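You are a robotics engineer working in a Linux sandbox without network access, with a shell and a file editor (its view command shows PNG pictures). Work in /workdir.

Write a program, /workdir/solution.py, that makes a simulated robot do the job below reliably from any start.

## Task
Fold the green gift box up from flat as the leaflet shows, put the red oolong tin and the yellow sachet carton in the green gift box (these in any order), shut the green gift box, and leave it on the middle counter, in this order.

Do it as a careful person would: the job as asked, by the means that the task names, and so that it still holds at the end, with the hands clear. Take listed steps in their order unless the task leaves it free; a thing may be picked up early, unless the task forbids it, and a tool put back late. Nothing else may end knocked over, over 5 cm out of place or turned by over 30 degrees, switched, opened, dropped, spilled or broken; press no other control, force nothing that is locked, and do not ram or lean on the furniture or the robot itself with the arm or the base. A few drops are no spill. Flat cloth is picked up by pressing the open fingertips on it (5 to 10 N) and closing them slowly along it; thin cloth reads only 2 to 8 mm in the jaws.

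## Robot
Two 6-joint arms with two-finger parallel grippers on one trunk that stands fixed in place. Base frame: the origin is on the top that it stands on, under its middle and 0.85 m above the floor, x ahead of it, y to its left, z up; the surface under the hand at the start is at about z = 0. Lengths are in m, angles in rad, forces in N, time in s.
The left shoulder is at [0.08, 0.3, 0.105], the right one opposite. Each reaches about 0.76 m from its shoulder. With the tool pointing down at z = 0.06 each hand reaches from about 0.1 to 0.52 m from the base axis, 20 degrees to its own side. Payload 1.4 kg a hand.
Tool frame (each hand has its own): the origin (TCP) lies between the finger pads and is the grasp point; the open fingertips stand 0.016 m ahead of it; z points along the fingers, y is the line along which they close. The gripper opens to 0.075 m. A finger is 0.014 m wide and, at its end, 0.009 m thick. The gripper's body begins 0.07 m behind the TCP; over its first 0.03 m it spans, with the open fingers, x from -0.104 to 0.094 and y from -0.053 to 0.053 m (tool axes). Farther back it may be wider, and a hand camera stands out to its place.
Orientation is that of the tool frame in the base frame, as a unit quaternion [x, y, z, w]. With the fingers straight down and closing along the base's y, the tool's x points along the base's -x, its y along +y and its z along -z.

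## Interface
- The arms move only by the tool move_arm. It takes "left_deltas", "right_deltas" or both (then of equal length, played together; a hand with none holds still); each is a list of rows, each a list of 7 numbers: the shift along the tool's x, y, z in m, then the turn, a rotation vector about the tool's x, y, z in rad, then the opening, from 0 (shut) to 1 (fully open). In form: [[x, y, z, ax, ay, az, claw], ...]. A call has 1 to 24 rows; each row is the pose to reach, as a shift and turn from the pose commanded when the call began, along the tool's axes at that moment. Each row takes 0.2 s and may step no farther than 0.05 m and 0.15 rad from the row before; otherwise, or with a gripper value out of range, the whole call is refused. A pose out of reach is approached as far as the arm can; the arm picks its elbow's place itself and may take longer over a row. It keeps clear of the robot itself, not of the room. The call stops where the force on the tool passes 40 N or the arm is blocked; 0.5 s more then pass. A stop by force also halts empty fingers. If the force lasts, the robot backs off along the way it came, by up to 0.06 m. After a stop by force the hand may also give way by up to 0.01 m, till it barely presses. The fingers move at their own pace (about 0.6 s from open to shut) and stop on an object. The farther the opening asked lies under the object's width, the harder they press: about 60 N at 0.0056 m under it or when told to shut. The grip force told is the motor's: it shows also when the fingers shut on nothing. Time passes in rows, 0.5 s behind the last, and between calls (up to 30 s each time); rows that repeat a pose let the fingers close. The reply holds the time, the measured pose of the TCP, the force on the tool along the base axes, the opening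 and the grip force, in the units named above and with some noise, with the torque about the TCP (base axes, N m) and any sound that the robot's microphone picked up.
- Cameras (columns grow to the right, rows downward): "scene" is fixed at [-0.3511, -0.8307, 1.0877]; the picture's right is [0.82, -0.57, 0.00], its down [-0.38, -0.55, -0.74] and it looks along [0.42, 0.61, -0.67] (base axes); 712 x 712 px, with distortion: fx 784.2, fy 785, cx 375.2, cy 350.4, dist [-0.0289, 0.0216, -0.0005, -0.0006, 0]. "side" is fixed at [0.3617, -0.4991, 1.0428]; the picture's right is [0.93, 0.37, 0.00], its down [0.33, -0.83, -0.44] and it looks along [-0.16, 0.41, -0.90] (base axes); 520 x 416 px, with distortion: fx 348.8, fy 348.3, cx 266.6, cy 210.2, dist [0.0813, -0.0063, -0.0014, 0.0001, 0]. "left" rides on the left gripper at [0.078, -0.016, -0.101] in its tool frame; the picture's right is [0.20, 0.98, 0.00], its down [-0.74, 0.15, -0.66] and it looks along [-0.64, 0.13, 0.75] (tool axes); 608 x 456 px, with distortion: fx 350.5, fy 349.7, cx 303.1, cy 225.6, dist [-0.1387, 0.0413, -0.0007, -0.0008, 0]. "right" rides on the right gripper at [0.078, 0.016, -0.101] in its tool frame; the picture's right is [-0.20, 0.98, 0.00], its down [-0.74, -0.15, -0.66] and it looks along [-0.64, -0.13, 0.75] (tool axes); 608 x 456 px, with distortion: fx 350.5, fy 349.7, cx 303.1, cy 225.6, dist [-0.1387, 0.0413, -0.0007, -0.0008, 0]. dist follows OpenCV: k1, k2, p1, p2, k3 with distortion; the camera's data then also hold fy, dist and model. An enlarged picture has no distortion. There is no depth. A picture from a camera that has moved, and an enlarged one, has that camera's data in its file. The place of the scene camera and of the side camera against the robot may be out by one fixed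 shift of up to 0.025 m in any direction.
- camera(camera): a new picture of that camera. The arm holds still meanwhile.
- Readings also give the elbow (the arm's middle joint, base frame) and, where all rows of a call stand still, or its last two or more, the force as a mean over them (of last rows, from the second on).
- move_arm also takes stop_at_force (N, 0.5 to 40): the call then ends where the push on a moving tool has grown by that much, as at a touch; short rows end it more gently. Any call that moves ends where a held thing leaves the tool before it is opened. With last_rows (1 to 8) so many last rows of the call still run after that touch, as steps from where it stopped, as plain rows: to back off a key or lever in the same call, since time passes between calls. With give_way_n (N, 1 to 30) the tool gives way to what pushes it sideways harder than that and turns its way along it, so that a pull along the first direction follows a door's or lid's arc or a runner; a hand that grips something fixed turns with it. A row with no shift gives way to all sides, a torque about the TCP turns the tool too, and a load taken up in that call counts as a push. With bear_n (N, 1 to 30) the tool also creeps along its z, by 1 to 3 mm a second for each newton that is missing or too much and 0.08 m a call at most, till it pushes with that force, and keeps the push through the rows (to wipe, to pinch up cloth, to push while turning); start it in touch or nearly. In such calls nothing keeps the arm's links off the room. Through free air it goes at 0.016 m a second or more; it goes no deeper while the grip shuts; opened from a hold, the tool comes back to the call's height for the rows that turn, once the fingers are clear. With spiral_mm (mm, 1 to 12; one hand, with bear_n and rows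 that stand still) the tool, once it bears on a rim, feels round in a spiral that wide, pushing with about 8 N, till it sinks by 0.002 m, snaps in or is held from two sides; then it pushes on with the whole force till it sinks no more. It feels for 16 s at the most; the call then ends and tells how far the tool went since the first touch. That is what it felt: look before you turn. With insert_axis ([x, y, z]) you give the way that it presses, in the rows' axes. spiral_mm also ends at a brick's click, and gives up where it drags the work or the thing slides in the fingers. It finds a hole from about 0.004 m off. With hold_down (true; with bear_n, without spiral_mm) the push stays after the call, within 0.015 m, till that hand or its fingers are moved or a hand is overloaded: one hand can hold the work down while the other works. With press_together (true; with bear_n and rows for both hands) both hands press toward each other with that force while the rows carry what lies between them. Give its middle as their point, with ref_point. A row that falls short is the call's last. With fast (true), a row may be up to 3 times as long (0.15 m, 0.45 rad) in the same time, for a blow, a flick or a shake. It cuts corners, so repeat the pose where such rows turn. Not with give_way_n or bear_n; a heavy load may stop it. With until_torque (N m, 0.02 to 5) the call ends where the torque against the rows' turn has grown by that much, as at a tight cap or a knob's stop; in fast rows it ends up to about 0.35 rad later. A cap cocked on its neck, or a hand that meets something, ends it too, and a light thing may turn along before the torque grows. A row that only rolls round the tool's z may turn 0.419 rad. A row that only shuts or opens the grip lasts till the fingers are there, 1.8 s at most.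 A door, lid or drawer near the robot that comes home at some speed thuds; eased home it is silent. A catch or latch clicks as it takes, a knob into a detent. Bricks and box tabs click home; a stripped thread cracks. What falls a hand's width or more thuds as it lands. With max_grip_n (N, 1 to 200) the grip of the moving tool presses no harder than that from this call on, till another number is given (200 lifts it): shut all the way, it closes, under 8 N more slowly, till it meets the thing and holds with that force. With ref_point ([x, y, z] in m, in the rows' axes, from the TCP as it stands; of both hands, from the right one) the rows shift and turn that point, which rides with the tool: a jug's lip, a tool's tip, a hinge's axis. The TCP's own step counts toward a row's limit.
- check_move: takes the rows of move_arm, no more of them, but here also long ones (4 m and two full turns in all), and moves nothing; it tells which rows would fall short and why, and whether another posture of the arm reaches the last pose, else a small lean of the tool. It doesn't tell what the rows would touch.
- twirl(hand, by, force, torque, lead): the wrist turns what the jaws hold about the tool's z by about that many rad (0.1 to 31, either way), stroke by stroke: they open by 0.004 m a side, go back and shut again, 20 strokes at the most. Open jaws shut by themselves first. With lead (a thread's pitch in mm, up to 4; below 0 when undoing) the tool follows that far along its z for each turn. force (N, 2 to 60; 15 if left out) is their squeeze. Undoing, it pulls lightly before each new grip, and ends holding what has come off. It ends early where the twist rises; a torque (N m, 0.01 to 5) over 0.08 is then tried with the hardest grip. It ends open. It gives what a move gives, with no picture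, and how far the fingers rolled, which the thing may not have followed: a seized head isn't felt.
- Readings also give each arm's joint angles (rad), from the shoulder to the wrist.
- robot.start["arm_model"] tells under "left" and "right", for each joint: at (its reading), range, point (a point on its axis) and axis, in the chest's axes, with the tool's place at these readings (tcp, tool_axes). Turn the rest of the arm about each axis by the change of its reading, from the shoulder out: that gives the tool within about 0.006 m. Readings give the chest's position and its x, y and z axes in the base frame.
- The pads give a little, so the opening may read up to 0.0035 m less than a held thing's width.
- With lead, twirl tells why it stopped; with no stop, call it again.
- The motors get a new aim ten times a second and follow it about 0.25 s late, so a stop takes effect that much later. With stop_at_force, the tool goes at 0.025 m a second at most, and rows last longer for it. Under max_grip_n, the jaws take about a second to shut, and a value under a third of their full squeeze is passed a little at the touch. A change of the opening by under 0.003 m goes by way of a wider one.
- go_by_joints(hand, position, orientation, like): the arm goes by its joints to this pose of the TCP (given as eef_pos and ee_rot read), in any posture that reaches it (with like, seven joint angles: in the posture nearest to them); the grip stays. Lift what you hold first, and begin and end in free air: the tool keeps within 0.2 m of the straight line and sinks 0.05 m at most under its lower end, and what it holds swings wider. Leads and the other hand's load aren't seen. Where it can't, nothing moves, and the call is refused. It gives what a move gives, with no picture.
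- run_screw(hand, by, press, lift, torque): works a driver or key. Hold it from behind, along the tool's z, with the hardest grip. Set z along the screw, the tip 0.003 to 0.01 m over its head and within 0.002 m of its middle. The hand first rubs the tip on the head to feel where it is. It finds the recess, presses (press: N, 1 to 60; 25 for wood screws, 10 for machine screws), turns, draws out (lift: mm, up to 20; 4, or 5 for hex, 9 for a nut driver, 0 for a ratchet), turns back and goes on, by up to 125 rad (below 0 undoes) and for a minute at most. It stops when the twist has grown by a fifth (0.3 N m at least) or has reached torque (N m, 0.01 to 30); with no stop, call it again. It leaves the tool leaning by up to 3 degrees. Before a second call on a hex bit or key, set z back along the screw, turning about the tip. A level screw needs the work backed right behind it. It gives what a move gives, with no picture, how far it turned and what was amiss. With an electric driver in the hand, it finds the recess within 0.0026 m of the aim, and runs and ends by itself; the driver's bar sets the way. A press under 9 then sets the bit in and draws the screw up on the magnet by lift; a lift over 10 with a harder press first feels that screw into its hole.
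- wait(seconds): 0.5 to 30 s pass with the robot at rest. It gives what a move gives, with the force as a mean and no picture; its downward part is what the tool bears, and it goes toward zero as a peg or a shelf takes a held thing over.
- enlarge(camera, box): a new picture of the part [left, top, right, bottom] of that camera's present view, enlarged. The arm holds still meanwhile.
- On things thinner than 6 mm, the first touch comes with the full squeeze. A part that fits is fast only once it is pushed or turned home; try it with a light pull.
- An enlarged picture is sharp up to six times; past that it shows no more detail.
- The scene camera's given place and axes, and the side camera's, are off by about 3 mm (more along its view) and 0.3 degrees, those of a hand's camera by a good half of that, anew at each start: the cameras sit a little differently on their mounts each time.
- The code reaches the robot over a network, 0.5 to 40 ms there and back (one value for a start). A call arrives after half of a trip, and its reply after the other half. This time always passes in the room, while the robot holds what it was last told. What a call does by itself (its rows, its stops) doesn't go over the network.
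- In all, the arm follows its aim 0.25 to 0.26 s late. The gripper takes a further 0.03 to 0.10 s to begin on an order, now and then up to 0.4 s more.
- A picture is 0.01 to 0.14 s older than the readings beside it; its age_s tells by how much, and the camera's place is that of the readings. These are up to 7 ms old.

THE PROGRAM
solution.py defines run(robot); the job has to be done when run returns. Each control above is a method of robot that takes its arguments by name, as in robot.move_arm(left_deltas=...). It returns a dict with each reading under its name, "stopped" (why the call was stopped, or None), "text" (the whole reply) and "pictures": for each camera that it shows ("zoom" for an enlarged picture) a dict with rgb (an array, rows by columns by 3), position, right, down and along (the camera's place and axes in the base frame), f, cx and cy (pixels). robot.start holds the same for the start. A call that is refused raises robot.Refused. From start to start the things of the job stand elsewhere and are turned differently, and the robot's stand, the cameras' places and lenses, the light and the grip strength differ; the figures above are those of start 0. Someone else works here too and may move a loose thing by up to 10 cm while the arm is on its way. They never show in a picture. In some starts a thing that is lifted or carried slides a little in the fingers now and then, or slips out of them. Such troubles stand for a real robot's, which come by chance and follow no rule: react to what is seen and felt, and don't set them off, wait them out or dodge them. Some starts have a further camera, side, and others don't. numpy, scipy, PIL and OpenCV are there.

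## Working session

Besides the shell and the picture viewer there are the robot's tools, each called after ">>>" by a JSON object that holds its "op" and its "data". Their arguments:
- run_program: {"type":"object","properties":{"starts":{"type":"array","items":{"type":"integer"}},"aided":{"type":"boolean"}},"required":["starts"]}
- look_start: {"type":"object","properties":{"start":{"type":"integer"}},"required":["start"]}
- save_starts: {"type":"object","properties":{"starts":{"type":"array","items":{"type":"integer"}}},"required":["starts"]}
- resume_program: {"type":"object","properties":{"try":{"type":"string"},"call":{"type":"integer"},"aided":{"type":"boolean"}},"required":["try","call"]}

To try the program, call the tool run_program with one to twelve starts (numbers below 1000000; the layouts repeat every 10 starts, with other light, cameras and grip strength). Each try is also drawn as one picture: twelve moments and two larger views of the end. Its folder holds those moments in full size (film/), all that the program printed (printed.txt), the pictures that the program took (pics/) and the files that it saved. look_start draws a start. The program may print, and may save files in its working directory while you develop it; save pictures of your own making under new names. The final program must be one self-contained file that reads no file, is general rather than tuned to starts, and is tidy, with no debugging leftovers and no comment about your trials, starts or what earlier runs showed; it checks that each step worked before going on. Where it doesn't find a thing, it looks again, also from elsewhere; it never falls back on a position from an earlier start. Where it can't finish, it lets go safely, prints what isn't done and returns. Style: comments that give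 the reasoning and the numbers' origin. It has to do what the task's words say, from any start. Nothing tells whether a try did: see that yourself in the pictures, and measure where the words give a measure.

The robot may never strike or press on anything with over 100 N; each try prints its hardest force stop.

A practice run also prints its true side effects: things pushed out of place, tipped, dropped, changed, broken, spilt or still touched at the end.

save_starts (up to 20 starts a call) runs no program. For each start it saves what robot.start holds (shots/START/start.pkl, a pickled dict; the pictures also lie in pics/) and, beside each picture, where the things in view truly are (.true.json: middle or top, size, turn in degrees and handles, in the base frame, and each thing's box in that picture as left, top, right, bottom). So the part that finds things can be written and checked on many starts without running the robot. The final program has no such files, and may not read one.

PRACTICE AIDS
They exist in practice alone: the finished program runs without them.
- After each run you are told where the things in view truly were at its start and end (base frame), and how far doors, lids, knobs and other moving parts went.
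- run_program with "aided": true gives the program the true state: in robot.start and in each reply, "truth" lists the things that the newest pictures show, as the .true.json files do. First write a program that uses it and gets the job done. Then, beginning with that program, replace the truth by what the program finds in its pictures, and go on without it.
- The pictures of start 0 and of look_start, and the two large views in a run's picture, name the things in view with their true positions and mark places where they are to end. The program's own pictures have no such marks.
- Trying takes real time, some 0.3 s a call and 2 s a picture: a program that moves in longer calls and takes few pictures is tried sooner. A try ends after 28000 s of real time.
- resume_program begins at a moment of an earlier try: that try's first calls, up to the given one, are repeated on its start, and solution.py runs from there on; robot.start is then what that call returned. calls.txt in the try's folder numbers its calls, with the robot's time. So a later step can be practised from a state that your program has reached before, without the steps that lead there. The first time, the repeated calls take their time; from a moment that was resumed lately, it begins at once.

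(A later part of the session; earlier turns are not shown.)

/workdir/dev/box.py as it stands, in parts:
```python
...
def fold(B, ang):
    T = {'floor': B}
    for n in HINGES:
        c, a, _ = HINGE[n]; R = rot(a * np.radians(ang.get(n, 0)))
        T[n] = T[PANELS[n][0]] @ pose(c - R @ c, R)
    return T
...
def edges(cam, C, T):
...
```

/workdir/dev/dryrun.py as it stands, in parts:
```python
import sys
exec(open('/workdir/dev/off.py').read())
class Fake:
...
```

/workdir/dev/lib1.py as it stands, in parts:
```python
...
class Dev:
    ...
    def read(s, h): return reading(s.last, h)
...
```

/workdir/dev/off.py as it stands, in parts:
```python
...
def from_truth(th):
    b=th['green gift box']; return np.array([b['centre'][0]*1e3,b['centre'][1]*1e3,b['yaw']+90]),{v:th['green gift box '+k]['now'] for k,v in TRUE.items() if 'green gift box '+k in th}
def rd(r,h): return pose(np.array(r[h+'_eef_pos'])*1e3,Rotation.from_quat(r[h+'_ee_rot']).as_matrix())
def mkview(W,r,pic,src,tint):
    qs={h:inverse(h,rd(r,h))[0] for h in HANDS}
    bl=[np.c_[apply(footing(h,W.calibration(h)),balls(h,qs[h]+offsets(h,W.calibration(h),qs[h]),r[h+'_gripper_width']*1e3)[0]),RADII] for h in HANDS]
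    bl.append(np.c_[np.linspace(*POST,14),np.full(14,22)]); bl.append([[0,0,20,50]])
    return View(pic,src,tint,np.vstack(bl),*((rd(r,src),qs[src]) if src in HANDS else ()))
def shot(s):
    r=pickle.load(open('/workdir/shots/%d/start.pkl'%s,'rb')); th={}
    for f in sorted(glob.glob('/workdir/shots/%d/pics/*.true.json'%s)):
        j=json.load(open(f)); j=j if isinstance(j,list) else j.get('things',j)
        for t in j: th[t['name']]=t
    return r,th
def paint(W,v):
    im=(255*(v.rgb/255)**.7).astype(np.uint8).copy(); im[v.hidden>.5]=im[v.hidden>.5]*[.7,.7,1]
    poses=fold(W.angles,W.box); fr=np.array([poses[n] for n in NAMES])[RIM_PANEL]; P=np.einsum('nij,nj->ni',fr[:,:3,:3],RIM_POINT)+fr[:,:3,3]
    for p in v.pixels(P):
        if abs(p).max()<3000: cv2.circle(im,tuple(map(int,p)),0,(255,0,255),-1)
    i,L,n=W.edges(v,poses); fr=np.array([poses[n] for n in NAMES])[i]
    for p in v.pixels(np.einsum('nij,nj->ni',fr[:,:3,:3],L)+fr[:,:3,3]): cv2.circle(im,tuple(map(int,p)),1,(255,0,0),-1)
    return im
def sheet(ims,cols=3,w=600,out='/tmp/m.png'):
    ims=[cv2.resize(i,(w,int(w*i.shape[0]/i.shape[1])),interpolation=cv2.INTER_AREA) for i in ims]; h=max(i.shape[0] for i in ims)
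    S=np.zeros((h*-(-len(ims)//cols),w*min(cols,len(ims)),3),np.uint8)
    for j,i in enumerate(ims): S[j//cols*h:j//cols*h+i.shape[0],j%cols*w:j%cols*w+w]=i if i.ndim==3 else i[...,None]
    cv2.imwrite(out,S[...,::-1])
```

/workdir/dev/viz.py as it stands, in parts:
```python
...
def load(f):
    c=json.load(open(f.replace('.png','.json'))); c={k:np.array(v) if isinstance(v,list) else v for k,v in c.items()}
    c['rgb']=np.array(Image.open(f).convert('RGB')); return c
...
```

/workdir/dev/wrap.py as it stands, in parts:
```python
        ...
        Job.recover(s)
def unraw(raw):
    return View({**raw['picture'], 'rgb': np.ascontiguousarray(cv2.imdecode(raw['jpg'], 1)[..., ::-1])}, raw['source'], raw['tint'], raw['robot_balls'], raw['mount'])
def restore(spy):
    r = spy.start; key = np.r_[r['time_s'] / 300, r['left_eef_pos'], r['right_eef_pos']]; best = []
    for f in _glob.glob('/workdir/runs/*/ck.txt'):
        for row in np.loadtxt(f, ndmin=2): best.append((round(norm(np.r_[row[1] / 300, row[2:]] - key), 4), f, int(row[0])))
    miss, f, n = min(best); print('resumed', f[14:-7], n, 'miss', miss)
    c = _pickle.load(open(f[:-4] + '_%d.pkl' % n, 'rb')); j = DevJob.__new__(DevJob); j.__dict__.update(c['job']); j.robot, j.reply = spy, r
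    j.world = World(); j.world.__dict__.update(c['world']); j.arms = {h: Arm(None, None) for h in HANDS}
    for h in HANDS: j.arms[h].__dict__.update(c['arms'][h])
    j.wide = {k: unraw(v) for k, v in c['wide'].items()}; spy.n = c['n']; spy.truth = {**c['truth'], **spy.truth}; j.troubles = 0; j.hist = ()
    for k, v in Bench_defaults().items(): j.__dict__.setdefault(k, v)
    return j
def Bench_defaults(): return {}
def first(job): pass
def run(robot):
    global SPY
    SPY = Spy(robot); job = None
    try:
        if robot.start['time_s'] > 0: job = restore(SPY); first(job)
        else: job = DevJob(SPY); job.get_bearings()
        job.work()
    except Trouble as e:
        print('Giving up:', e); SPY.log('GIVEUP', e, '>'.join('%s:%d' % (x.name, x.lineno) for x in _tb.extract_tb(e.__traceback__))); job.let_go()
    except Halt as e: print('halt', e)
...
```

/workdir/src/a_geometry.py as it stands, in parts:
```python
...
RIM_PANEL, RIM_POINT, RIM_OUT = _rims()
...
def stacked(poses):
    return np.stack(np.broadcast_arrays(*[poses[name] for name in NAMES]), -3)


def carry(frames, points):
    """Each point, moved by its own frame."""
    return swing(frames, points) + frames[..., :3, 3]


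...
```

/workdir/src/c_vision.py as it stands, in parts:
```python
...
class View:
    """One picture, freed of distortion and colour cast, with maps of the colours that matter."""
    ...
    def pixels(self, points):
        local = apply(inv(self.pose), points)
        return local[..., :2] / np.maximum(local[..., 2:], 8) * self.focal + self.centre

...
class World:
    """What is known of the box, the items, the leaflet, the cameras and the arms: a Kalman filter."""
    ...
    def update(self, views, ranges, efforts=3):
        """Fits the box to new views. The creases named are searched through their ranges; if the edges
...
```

```bash
cd /workdir; python3 - <<'E'
s=open('dev/off.py').read()
a=s.index('def mkview'); b=s.index('def shot')
s=s[:a]+s[b:]
a=s.index('def paint'); b=s.index('def sheet')
s=s[:a]+'''def unraw(raw):
    return View({**raw['picture'], 'rgb': np.ascontiguousarray(cv2.imdecode(raw['jpg'], 1)[..., ::-1])}, raw['source'], raw['tint'], raw['robot_balls'], raw['mount'])
def looks(run,n,kind='date'):
    f=open('/workdir/runs/%s/lk_%d_%s.pkl'%(run,n,kind),'rb'); out=[]
    while True:
        try: out.append(pickle.load(f))
        except EOFError: return out
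def world_of(d):
    W=World(); W.__dict__.update(pickle.loads(d) if isinstance(d,bytes) else pickle.loads(pickle.dumps(d))); return W
def short(n): return n.replace('front ear', 'fe').replace('back ear', 'be').replace('outer', 'o').replace('inner', 'i').replace('wing', 'w').replace('top', 't').replace('front', 'F').replace('back', 'B')
def wrong(W,L,lim=5):
    b,a=from_truth(L['truth']); e=W.angles
    for k in 'LR':
        if 'top'+k in a and 'inner'+k in a: a['inner'+k]+=a.pop('top'+k); e['inner'+k]+=e['top'+k]
    return {short(n):(round(e[n]),round(a[n])) for n in a if abs(e[n]-a[n])>lim}
def paint(W,v):
    im=(255*(v.rgb/255)**.6).astype(np.uint8).copy(); im[v.hidden>.5]=im[v.hidden>.5]*[.7,.7,1]
    poses=fold(W.angles,W.box); fr=stacked(poses)
    for p in v.pixels(carry(fr[RIM_PANEL],RIM_POINT)):
        if abs(p).max()<3000: cv2.circle(im,tuple(map(int,p)),1,(255,0,255),-1)
    i,L,n=W.edges(v,poses)
    for p in v.pixels(carry(fr[i],L)): cv2.circle(im,tuple(map(int,p)),2,(255,0,0),-1)
    return im
'''+s[b:]
open('dev/off.py','w').write(s)
E
cat > dev/see.py <<'E'
# see.py run call [run call ...] : rerun a look with the present code and paint it
exec(open('/workdir/dev/off.py').read())
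ims=[]
for run,n in zip(sys.argv[1::2],sys.argv[2::2]):
    L=looks(run,int(n))[0]; W=world_of(L['before']); vs=[unraw(r) for r in L['views']]; W.update(vs,*L['a'],**L['k'])
    print(run,n,L['a'],'fit %.2f'%W.agreement,wrong(W,L),'was',wrong(world_of(L['after']),L)); ims+=[paint(W,v) for v in vs[-3:]]
sheet(ims,3,520)
E
python3 dev/see.py 084_start3 167 084_start9 182
```

```text
084_start3 167 ({'front': (-3, 36.44)},) fit 0.71 {'F': (-2, 25), 'feL': (9, 1), 'feR': (10, 1)} was {'F': (-2, 25), 'feL': (9, 1), 'feR': (10, 1)}
084_start9 182 ({'front': (-3, 36.44)},) fit 0.55 {'F': (-8, 24), 'feL': (10, 1)} was {'F': (-8, 24), 'feL': (10, 1)}
```

View /tmp/m.png

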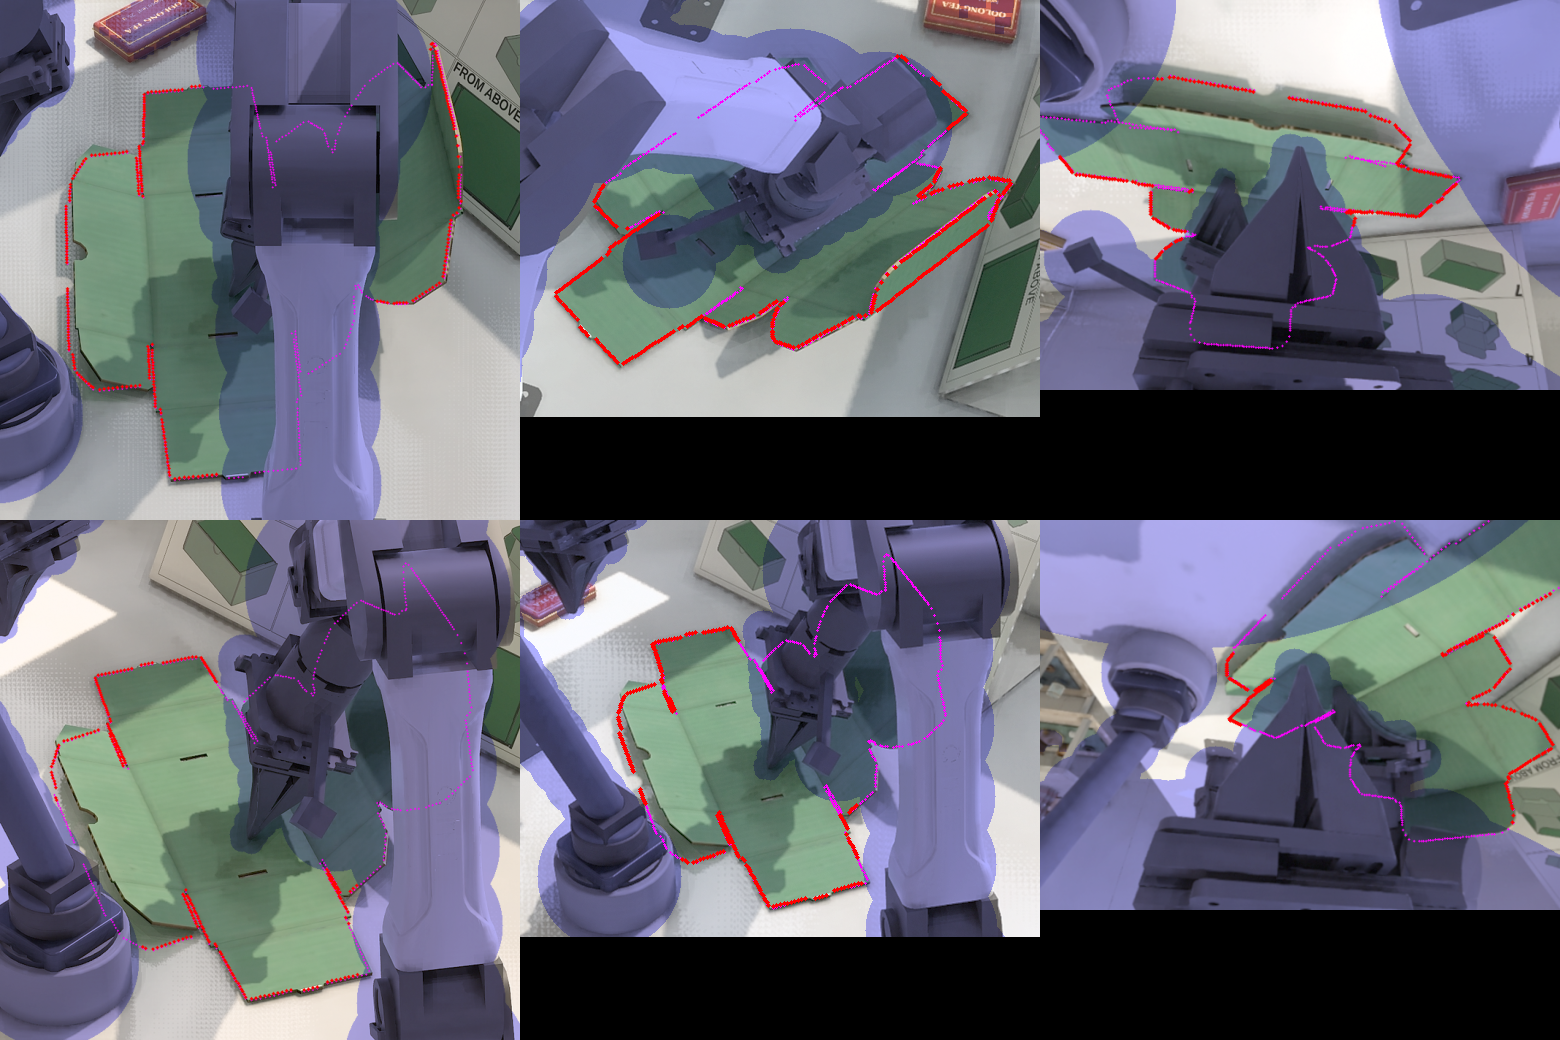

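```bash
cd /workdir; ls; wc -l src/* dev/*
```

```text
__pycache__
bak
dev
pics
runs
shots
solution.py
src
start0
    287 src/a_geometry.py
    139 src/b_arm.py
    452 src/c_vision.py
    287 src/d_motion.py
    265 src/e_bench.py
    627 src/f_job.py
     12 dev/all.py
      2 dev/b.sh
     24 dev/body1.py
     53 dev/body2.pkl
     17 dev/body2.py
    132 dev/box.py
      7 dev/cal.pkl
     28 dev/cal.py
     38 dev/cal2.py
     18 dev/cal3.py
     26 dev/cal4.py
     20 dev/cal5.py
   4388 dev/caldata.pkl
     53 dev/clr.py
     38 dev/des.py
     35 dev/dry.py
     93 dev/dryrun.py
     11 dev/e12.py
     13 dev/e13.py
     11 dev/e14.py
     15 dev/e15.py
     10 dev/e16.py
     12 dev/e17.py
     13 dev/e18.py
     21 dev/e19.py
     15 dev/e20.py
      4 dev/e21.py
     11 dev/e22.py
      5 dev/e23.py
      3 dev/e24.py
     17 dev/e25.py
     15 dev/e26.py
      4 dev/e27.py
      3 dev/e28.py
      3 dev/e29.py
      4 dev/e30.py
      5 dev/e31.py
      3 dev/e32.py
      6 dev/e33.py
      3 dev/e34.py
      5 dev/e35.py
      8 dev/e36.py
     14 dev/e37.py
      6 dev/e38.py
      5 dev/e39.py
      4 dev/e40.py
      5 dev/e41.py
      4 dev/e42.py
      3 dev/e43.py
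      7 dev/e44.py
      3 dev/e45.py
     16 dev/errs.py
     53 dev/fit0.py
     15 dev/hist.py
     26 dev/kin.py
      3 dev/last.sh
      3 dev/lg.sh
    109 dev/lib0.py
    116 dev/lib1.py
     74 dev/lib2.py
     88 dev/lib3.py
     11 dev/mk.sh
     17 dev/mont.py
     43 dev/off.py
      0 dev/old
    565 dev/prim.py
     43 dev/q.py
      7 dev/see.py
    276 dev/self2.pkl
      5 dev/sub.py
      9 dev/t.py
      5 dev/t2.py
     13 dev/t3.py
      8 dev/undef.py
     28 dev/viz.py
    112 dev/wrap.py
   8957 total
```

```bash
cd /workdir; cat src/a_geometry.py src/b_arm.py
```

```text
"""Folds the green gift box, packs the red tin and the yellow carton, and shuts the box.

Lengths are in mm, forces in N, angles in degrees (joint angles in rad); poses are 4 x 4 matrices.

The program keeps a model of the box (its pose and sixteen creases) and fits it to pictures after
every step. The same fit calibrates the cameras and the arms, whose readings alone are several
degrees off. What the model shows decides the next step, so a step that failed is done again.
"""
import collections
import contextlib
import itertools
import re

import cv2
import numpy as np
from scipy.spatial.transform import Rotation


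class Trouble(Exception):
    """A step did not go as meant: let go, look, and decide anew."""


class Blocked(Trouble):
    """There is no free way to a pose; nothing has moved."""


# ---------------------------------------------------------------------------------- geometry

X, Y, Z = np.eye(3)
NIL = np.zeros(3)
HANDS = ('left', 'right')
SIGN = {'left': 1, 'right': -1}
OTHER = {'left': 'right', 'right': 'left'}
norm = np.linalg.norm


def unit(v):
    return np.asarray(v, float) / norm(v)


def heading(azimuth):
    return np.array([np.cos(np.radians(azimuth)), np.sin(np.radians(azimuth)), 0])


def bearing(v):
    return np.degrees(np.arctan2(v[1], v[0]))


def wrap(angle):
    return (angle + 180) % 360 - 180


def spin(vector):
    """Rotation matrix of a rotation vector in degrees."""
    return cv2.Rodrigues(np.radians(np.asarray(vector, float)))[0]


def turn(axis, angle):
    return spin(unit(axis) * angle)


def rotvec(R):
    return np.degrees(cv2.Rodrigues(np.ascontiguousarray(R))[0][:, 0])


def pose(p=NIL, R=np.eye(3)):
    T = np.eye(4)
    T[:3, :3], T[:3, 3] = R, p
    return T


def up(z):
    return pose([0, 0, z])


def flat(x, y, yaw):
    return pose([x, y, 0], turn(Z, yaw))


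def about(point, vector):
    R = spin(vector)
    return pose(point - R @ point, R)


def inv(T):
    return pose(-T[:3, :3].T @ T[:3, 3], T[:3, :3].T)


def apply(T, points):
    return np.asarray(points, float) @ T[:3, :3].T + T[:3, 3]


def mix(A, B, share):
    """The pose that share of the way from A to B."""
    return pose(A[:3, 3] + share * (B[:3, 3] - A[:3, 3]), A[:3, :3] @ spin(share * rotvec(A[:3, :3].T @ B[:3, :3])))


def gap(A, B):
    """Distance and angle between two poses."""
    return norm(A[:3, 3] - B[:3, 3]), norm(rotvec(A[:3, :3].T @ B[:3, :3]))


def blend(x, table):
    """Row of a table, interpolated at x in its first column."""
    columns = np.array(table, float).T
    return [np.interp(x, columns[0], column) for column in columns[1:]]


# ---------------------------------------------------------------------------------- the box
# The box's frame lies under the middle of its floor: x (called u) towards the lid, y (v) to the
# left. Panels are outlined where they lie in the flat blank; sizes are measured from pictures of it.
# A crease reads 0 when flat and 90 when the box is finished.

CARD = 3.0
HALF_DEPTH, HALF_WIDTH, HEIGHT = 51.4, 83.3, 61.1
LID_FOOT, LID_END, TUCK_END = 112.5, 212.1, 266.0
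EAR_FOOT, WING_FOOT = 80.0, 72.3
OUTER_END, TOP_END, INNER_END = 144.3, 151.0, 209.5
LETTER = {1: 'L', -1: 'R'}


def _panels():
    """name: (parent, a point on the crease, outline)"""
    def both(half):
        return half + [(u, -v) for u, v in half[::-1]]

    def strip(u0, u1, v):
        return both([(u0, v), (u1, v)])

    notch = [(11 * np.cos(a) - LID_FOOT, 11 * np.sin(a)) for a in np.radians([15, 45, 70, 90])]
    tuck = [(LID_END, 67), (246, 67), (253.7, 65.5), (260.1, 61.1), (264.5, 54.7), (TUCK_END, 47)]
    ear = [(54.5, EAR_FOOT), (54.5, 123), (58.5, 127.3), (93.5, 127.3), (108, 103), (109.7, EAR_FOOT)]
    wing = [(114, WING_FOOT), (118, 87), (127, 100), (140, 112), (155.5, 122.5), (185.5, 122.5), (204, WING_FOOT)]
    outer = [(-52, HALF_WIDTH), (-52, OUTER_END), (52, OUTER_END), (52, HALF_WIDTH)]
    top = [(-48.5, OUTER_END), (-48.5, TOP_END), (48.5, TOP_END), (48.5, OUTER_END)]
    inner = [(-48.2, TOP_END), (-45, INNER_END), (-10, INNER_END), (-8, 212.5), (8, 212.5), (10, INNER_END),
             (45, INNER_END), (48.2, TOP_END)]
    panels = {'floor': (None, None, strip(-HALF_DEPTH, HALF_DEPTH, HALF_WIDTH)),
              'front': ('floor', (-HALF_DEPTH, 0), both(notch + [(-LID_FOOT, EAR_FOOT), (-HALF_DEPTH, EAR_FOOT)])),
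              'back': ('floor', (HALF_DEPTH, 0), strip(HALF_DEPTH, LID_FOOT, EAR_FOOT)),
              'lid': ('back', (LID_FOOT, 0), strip(LID_FOOT, LID_END, WING_FOOT)),
              'tuck': ('lid', (LID_END, 0), both(tuck))}
    for s, k in LETTER.items():
        for name, parent, v, outline in (('front ear', 'front', EAR_FOOT, [(-u, v) for u, v in ear]),
                                         ('back ear', 'back', EAR_FOOT, ear), ('wing', 'lid', WING_FOOT, wing),
                                         ('outer', 'floor', HALF_WIDTH, outer), ('top', 'outer' + k, OUTER_END, top),
                                         ('inner', 'top' + k, TOP_END, inner)):
            panels[name + k] = (parent, (0, s * v), [(u, s * w) for u, w in outline])
    return panels


PANELS = _panels()
NAMES = list(PANELS)
CREASES = NAMES[1:]


def _hinge(name):
    """A point on the crease (at mid-thickness), its axis, and the way from it to the panel's free end."""
    point = np.array([*PANELS[name][1], CARD / 2])
    out = np.sign([point[0], point[1], 0])
    return point, np.cross(out, Z), out


def _twist(point, axis):
    A = np.zeros((4, 4))
    A[:3, :3] = np.cross(np.eye(3), axis)
    A[:3, 3] = np.cross(point, axis)
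    return A


def _hangs_on(panel, crease):
    return panel is not None and (panel == crease or _hangs_on(PANELS[panel][0], crease))


HINGE = {name: _hinge(name) for name in CREASES}
TWIST = {name: _twist(*HINGE[name][:2]) for name in CREASES}
HANGS_ON = np.array([[_hangs_on(panel, crease) for crease in CREASES] for panel in NAMES])


def fold(angles, box=np.eye(4)):
    """Pose of every panel. Creases not named are flat; angles may be arrays, for many boxes at once."""
    poses = {'floor': box}
    for name in CREASES:
        a, A = np.radians(angles.get(name, 0))[..., None, None], TWIST[name]
        poses[name] = poses[PANELS[name][0]] @ (np.eye(4) + np.sin(a) * A + (1 - np.cos(a)) * (A @ A))
    return poses


def _map():
    """Which panel lies where in the blank, four cells to the mm, with 80 mm of margin."""
    cells = np.full((620 * 4, 560 * 4), 255, np.uint8)
    for i, name in enumerate(NAMES):
        corners = (np.array(PANELS[name][2]) + [200, 310]) * 4 - .5
        cv2.fillPoly(cells, [np.round(corners * 16).astype(np.int32)], i, shift=4)
    return cells


PANEL_MAP = _map()
OUTSIDE = np.array([cv2.distanceTransform((PANEL_MAP[2::4, 2::4] != i).astype(np.uint8), cv2.DIST_L2, 5)
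                    for i in range(len(NAMES))])


def lookup(cells, u, v, per_mm=1):
    rows = np.clip((v + 310) * per_mm, 0, cells.shape[0] - 1).astype(int)
    return cells[rows, np.clip((u + 200) * per_mm, 0, cells.shape[1] - 1).astype(int)]


def cast(poses, eye, rays, names=NAMES):
    """What each ray meets first: distance, panel number (-1: none), and whether it is a face, not a cut edge."""
    far, who, face = np.full(len(rays), np.inf), np.full(len(rays), -1), np.zeros(len(rays), bool)
    for name in names:
        i, start, way = NAMES.index(name), apply(inv(poses[name]), eye), rays @ poses[name][:3, :3]
        for z, out in ((CARD, 1), (0, -1)):
            t = (z - start[2]) / np.where(abs(way[:, 2]) < 1e-9, 1e-9, way[:, 2])
            near = np.flatnonzero((t > 0) & (t < far))
            near = near[lookup(PANEL_MAP, start[0] + t[near] * way[near, 0], start[1] + t[near] * way[near, 1], 4) == i]
            far[near], who[near], face[near] = t[near], i, (start[2] - z) * out > 0
    return far, who, face


RIM_STEP = 3.0


def _rims():
    """Points along the cut edges: panel number, place, and the way out of the panel."""
    rows = []
    for i, name in enumerate(NAMES):
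        outline = np.array(PANELS[name][2], float)
        for a, b in zip(outline, np.roll(outline, -1, 0)):
            count = int(norm(b - a) / RIM_STEP) - 1
            for share in (np.arange(count) + 1) / (count + 1):
                p, along = a + share * (b - a), unit(b - a)
                for out in ([-along[1], along[0]], [along[1], -along[0]]):
                    if lookup(PANEL_MAP, *(p + .8 * np.array(out)), 4) == 255:
                        rows.append([i, *p, CARD / 2, *out, 0])
    rows = np.array(rows)
    return rows[:, 0].astype(int), rows[:, 1:4], rows[:, 4:]


def _folds():
    """Points along the creases: panel number, its parent's number, place, and the crease's axis."""
    rows = []
    for name in CREASES:
        point, axis, out = HINGE[name]
        corners = np.c_[PANELS[name][2], np.zeros(len(PANELS[name][2]))]
        ends = corners[abs((corners - point) @ out) < .1] @ axis
        for along in np.arange(ends.min() + RIM_STEP, ends.max() - RIM_STEP, RIM_STEP):
            rows.append([NAMES.index(name), NAMES.index(PANELS[name][0]), *point + along * axis, *axis])
    rows = np.array(rows)
    return rows[:, 0].astype(int), rows[:, 1].astype(int), rows[:, 2:5], rows[:, 5:]


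RIM_PANEL, RIM_POINT, RIM_OUT = _rims()
FOLD_PANEL, FOLD_PARENT, FOLD_POINT, FOLD_AXIS = _folds()


def stacked(poses):
    return np.stack(np.broadcast_arrays(*[poses[name] for name in NAMES]), -3)


def carry(frames, points):
    """Each point, moved by its own frame."""
    return swing(frames, points) + frames[..., :3, 3]


def swing(frames, vectors):
    return np.einsum('...ij,...j->...i', frames[..., :3, :3], vectors)


def _hull(name):
    """Sixteen corners round the panel, for drawing it."""
    corners = list(cv2.convexHull(np.float32(PANELS[name][2]))[:, 0])
    while len(corners) < 16:
        i = int(np.argmax([norm(corners[k] - corners[k - 1]) for k in range(len(corners))]))
        corners.insert(i, (corners[i] + corners[i - 1]) / 2)
    return np.c_[corners, np.full(16, CARD / 2), np.ones(16)]


HULL = {name: _hull(name) for name in NAMES}


def outlines(poses, names=NAMES):
    """Corners of these panels in the room: boxes x panels x corners x 3."""
    parts = [HULL[name] @ np.swapaxes(poses[name].reshape(-1, 4, 4), 1, 2) for name in names]
    return np.stack(np.broadcast_arrays(*parts), 1)[..., :3]


# ---------------------------------------------------------------------------------- the arms
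# Link lengths and ranges are those of robot.start["arm_model"], with the right arm's sense of turning.

FOOT = {'left': np.array([60., 300, 105]), 'right': np.array([60., -300, 105])}
UPPER_ARM, FOREARM, ELBOW_BEND, WRIST = 264., 252.3, .2403, 74.
HAND = np.array([43.9, 0, 166.4])
LOW = np.array([-2.58, -1.5359, .0349, -1.5359, -1.5359, -2.0595])
HIGH = np.array([2.58, 2.0595, 3.0543, 1.5359, 1.5359, 2.0595])
TIP = np.array([0, 0, 16.])

# How far each joint trails its command by friction (rad), and how far it gives way beyond that
# (rad per N m): from the joint readings in free air and while pressing on the counter.
SLACK = np.radians([.35, .2, .35, 1.35, .52, .48])
GIVE = 1 / np.array([200, 400, 280, 14, 15, 10.])

# What is calibrated for an arm, as (expected value, spread): six joint offsets, the sag of joints
# 2 to 5 in degrees per N m, shift and tilt of its foot, shift and turn of its camera.
ARM_GUESS = np.array([0, 0, .7, 0, 0, 0] + [.07, .05, .7, .7] + [0, 0, 0, -.1, -.6] + [-1.4, .6, -1.3, 0, 0, 0])
ARM_SPREAD = np.array([1, 1, 1, 3, 3, 3] + [.05, .05, .3, .3] + [12, 6, 4, .3, .5] + [1.5, 1.5, 1.5, .2, .2, .2])


def swivel(axis, angle):
    """Rotation matrices about a coordinate axis (0, 1, 2), for an angle or an array of them, in rad."""
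    R = np.zeros(np.shape(angle) + (3, 3))
    i, j = (axis + 1) % 3, (axis + 2) % 3
    R[..., axis, axis], R[..., j, i], R[..., i, j] = 1, np.sin(angle), -np.sin(angle)
    R[..., i, i] = R[..., j, j] = np.cos(angle)
    return R


def links(hand, q):
    """Shoulder, elbow, wrist and hand joint, and the frames of the foot, the wrist and the tool."""
    q = np.asarray(q).T
    base = swivel(2, q[0])
    shoulder = FOOT[hand] + 20 * base[..., 0]
    elbow = shoulder + UPPER_ARM * (base @ swivel(1, q[1]))[..., 2]
    wrist = elbow + FOREARM * (base @ swivel(1, q[1] + q[2] - ELBOW_BEND))[..., 2]
    pitched = base @ swivel(1, q[1] + q[2] + q[3])
    return shoulder, elbow, wrist, wrist + WRIST * pitched[..., 2], base, pitched, pitched @ swivel(0, q[4]) @ swivel(2, q[5])


def forward(hand, q):
    *_, knuckle, _, _, R = links(hand, q)
    return pose(knuckle + R @ HAND, R)


def inverse(hand, T):
    """Joint angles for a tool pose, and how far (rad) they are from the nearest limit."""
    R = T[:3, :3]
    knuckle = T[:3, 3] - R @ HAND - FOOT[hand]
    base = np.arctan2(knuckle[1], knuckle[0])
    M = swivel(2, -base) @ R
    pitch = np.arctan2(M[0, 2], M[2, 2]) % (2 * np.pi)
    r, z = np.hypot(*knuckle[:2]) - 20 - WRIST * np.sin(pitch), knuckle[2] - WRIST * np.cos(pitch)
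    stretch = (r * r + z * z - UPPER_ARM ** 2 - FOREARM ** 2) / (2 * UPPER_ARM * FOREARM)
    bend = np.arccos(np.clip(stretch, -1, 1))
    lean = np.arctan2(r, z) - np.arctan2(FOREARM * np.sin(bend), UPPER_ARM + FOREARM * np.cos(bend))
    q = np.array([base, lean, bend + ELBOW_BEND, pitch - lean - bend - ELBOW_BEND,
                  -np.arcsin(np.clip(M[1, 2], -1, 1)), np.arctan2(M[1, 0], M[1, 1])])
    return q, min(np.min(q - LOW), np.min(HIGH - q), (.97 - stretch) * 4)


def torques(hand, q, force=NIL):
    """Joint torques (N m) of the links' own weight, and those that exert a force with the fingertips."""
    shoulder, elbow, wrist, knuckle, base, pitched, R = links(hand, q)
    axes = np.array([Z, base[:, 1], base[:, 1], base[:, 1], pitched[:, 0], R[:, 2]])
    joints = np.array([FOOT[hand], shoulder, elbow, wrist, knuckle, knuckle])
    centres = np.array([(shoulder + elbow) / 2, (elbow + wrist) / 2, (wrist + knuckle) / 2, knuckle, knuckle + 70 * R[:, 2]])
    carried = np.triu(np.ones((6, 6)))[:, 1:] * [1.2, 1., .5, .4, .8] * 9.81    # rough link masses in kg
    moment = carried @ centres - carried.sum(1)[:, None] * joints
    weight = moment[:, 0] * axes[:, 1] - moment[:, 1] * axes[:, 0]
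    return weight / 1e3, np.sum(axes * ((knuckle + R @ (HAND + TIP) - joints) @ np.cross(np.eye(3), force)), 1) / 1e3


def flex(calibration):
    return np.radians(np.r_[0, calibration[6:10], 0])


def offsets(hand, calibration, q):
    """True joint angles less those read."""
    return np.radians(calibration[:6]) + flex(calibration) * torques(hand, q)[0]


def footing(hand, calibration):
    return pose(calibration[10:13]) @ about(FOOT[hand], [*calibration[13:15], 0])


def true_tool(hand, calibration, q):
    return footing(hand, calibration) @ forward(hand, q + offsets(hand, calibration, q))


def aimed(azimuth, tilt, camera, side=1):
    """Tool orientation: upright with its camera towards one azimuth, then tilted so that the fingers
    point towards another. side = -1 mirrors it."""
    x = heading(side * camera)
    return turn(np.cross(heading(side * azimuth), Z), tilt) @ np.c_[x, np.cross(-Z, x), -Z]


def at(point, R, anchor=TIP):
    """The tool pose that brings a point of the tool (the middle of the fingertips) to this point."""
    return pose(np.asarray(point, float) - R @ anchor, R)


def _hand_balls():
    """Balls (x, y, z, radius) that fill a finger, a blade that widens away from the camera, and the hand."""
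    finger = [(x, r, 16 - behind, r + 1)
              for behind, r, width, count in ((4, 4, 3, 2), (13, 4, 8, 2), (24, 4.5, 19, 3), (37, 7, 30, 3),
                                              (52, 9, 45, 4), (68, 11, 77, 5))
              for x in np.linspace(-width, 7 - r, count)]
    palm = [(x, y, -79, 15) for x in np.linspace(-90, -4, 5) for y in (-35, -12, 12, 35)]
    palm += [(-44, 0, -112, 34), (-44, 0, -140, 34), (80, 0, -114, 30), (15, 0, -115, 16), (42, 0, -115, 16)]
    return np.array(finger, float), np.array(palm, float)


FINGER, PALM = _hand_balls()
RADII = np.r_[FINGER[:, 3], FINGER[:, 3], PALM[:, 3], 35, 44, 62, [38] * 4, [48] * 2, [38] * 5, [48] * 2]
IN_FINGERS, IN_HAND = 2 * len(FINGER), 2 * len(FINGER) + len(PALM)
POST = np.array([[16., 0, 60], [-116, 0, 400]])    # the rod of the robot's head, between the arms


def fingers(width):
    one = FINGER[:, :3] + [0, width / 2, 0]
    return np.r_[one, one * [1, -1, 1]]


def balls(hand, q, width):
    """Middles of the balls that stand for hand and arm (see RADII), for each row of joint angles."""
    q = np.atleast_2d(q)
    shoulder, elbow, wrist, knuckle, base, pitched, R = links(hand, q)
    shares = np.linspace(.2, 1, 5)
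    forearm = base @ swivel(1, q[:, 1] + q[:, 2])
    crank = elbow + forearm @ [-60, 0, 35]    # the forearm is cranked 60 mm off the elbow
    arm = [knuckle, knuckle - 62 * pitched[..., 0], wrist + forearm @ [14, 0, 4]]
    arm += [wrist + f * (crank - wrist) for f in shares] + [elbow] + [elbow + f * (shoulder - elbow) for f in shares]
    arm += [0 * shoulder + FOOT[hand] - z * Z for z in (35, 70)]
    own = np.r_[fingers(width), PALM[:, :3]] + HAND
    return np.concatenate([knuckle[:, None] + own @ np.swapaxes(R, 1, 2), np.stack(arm, 1)], 1)
```

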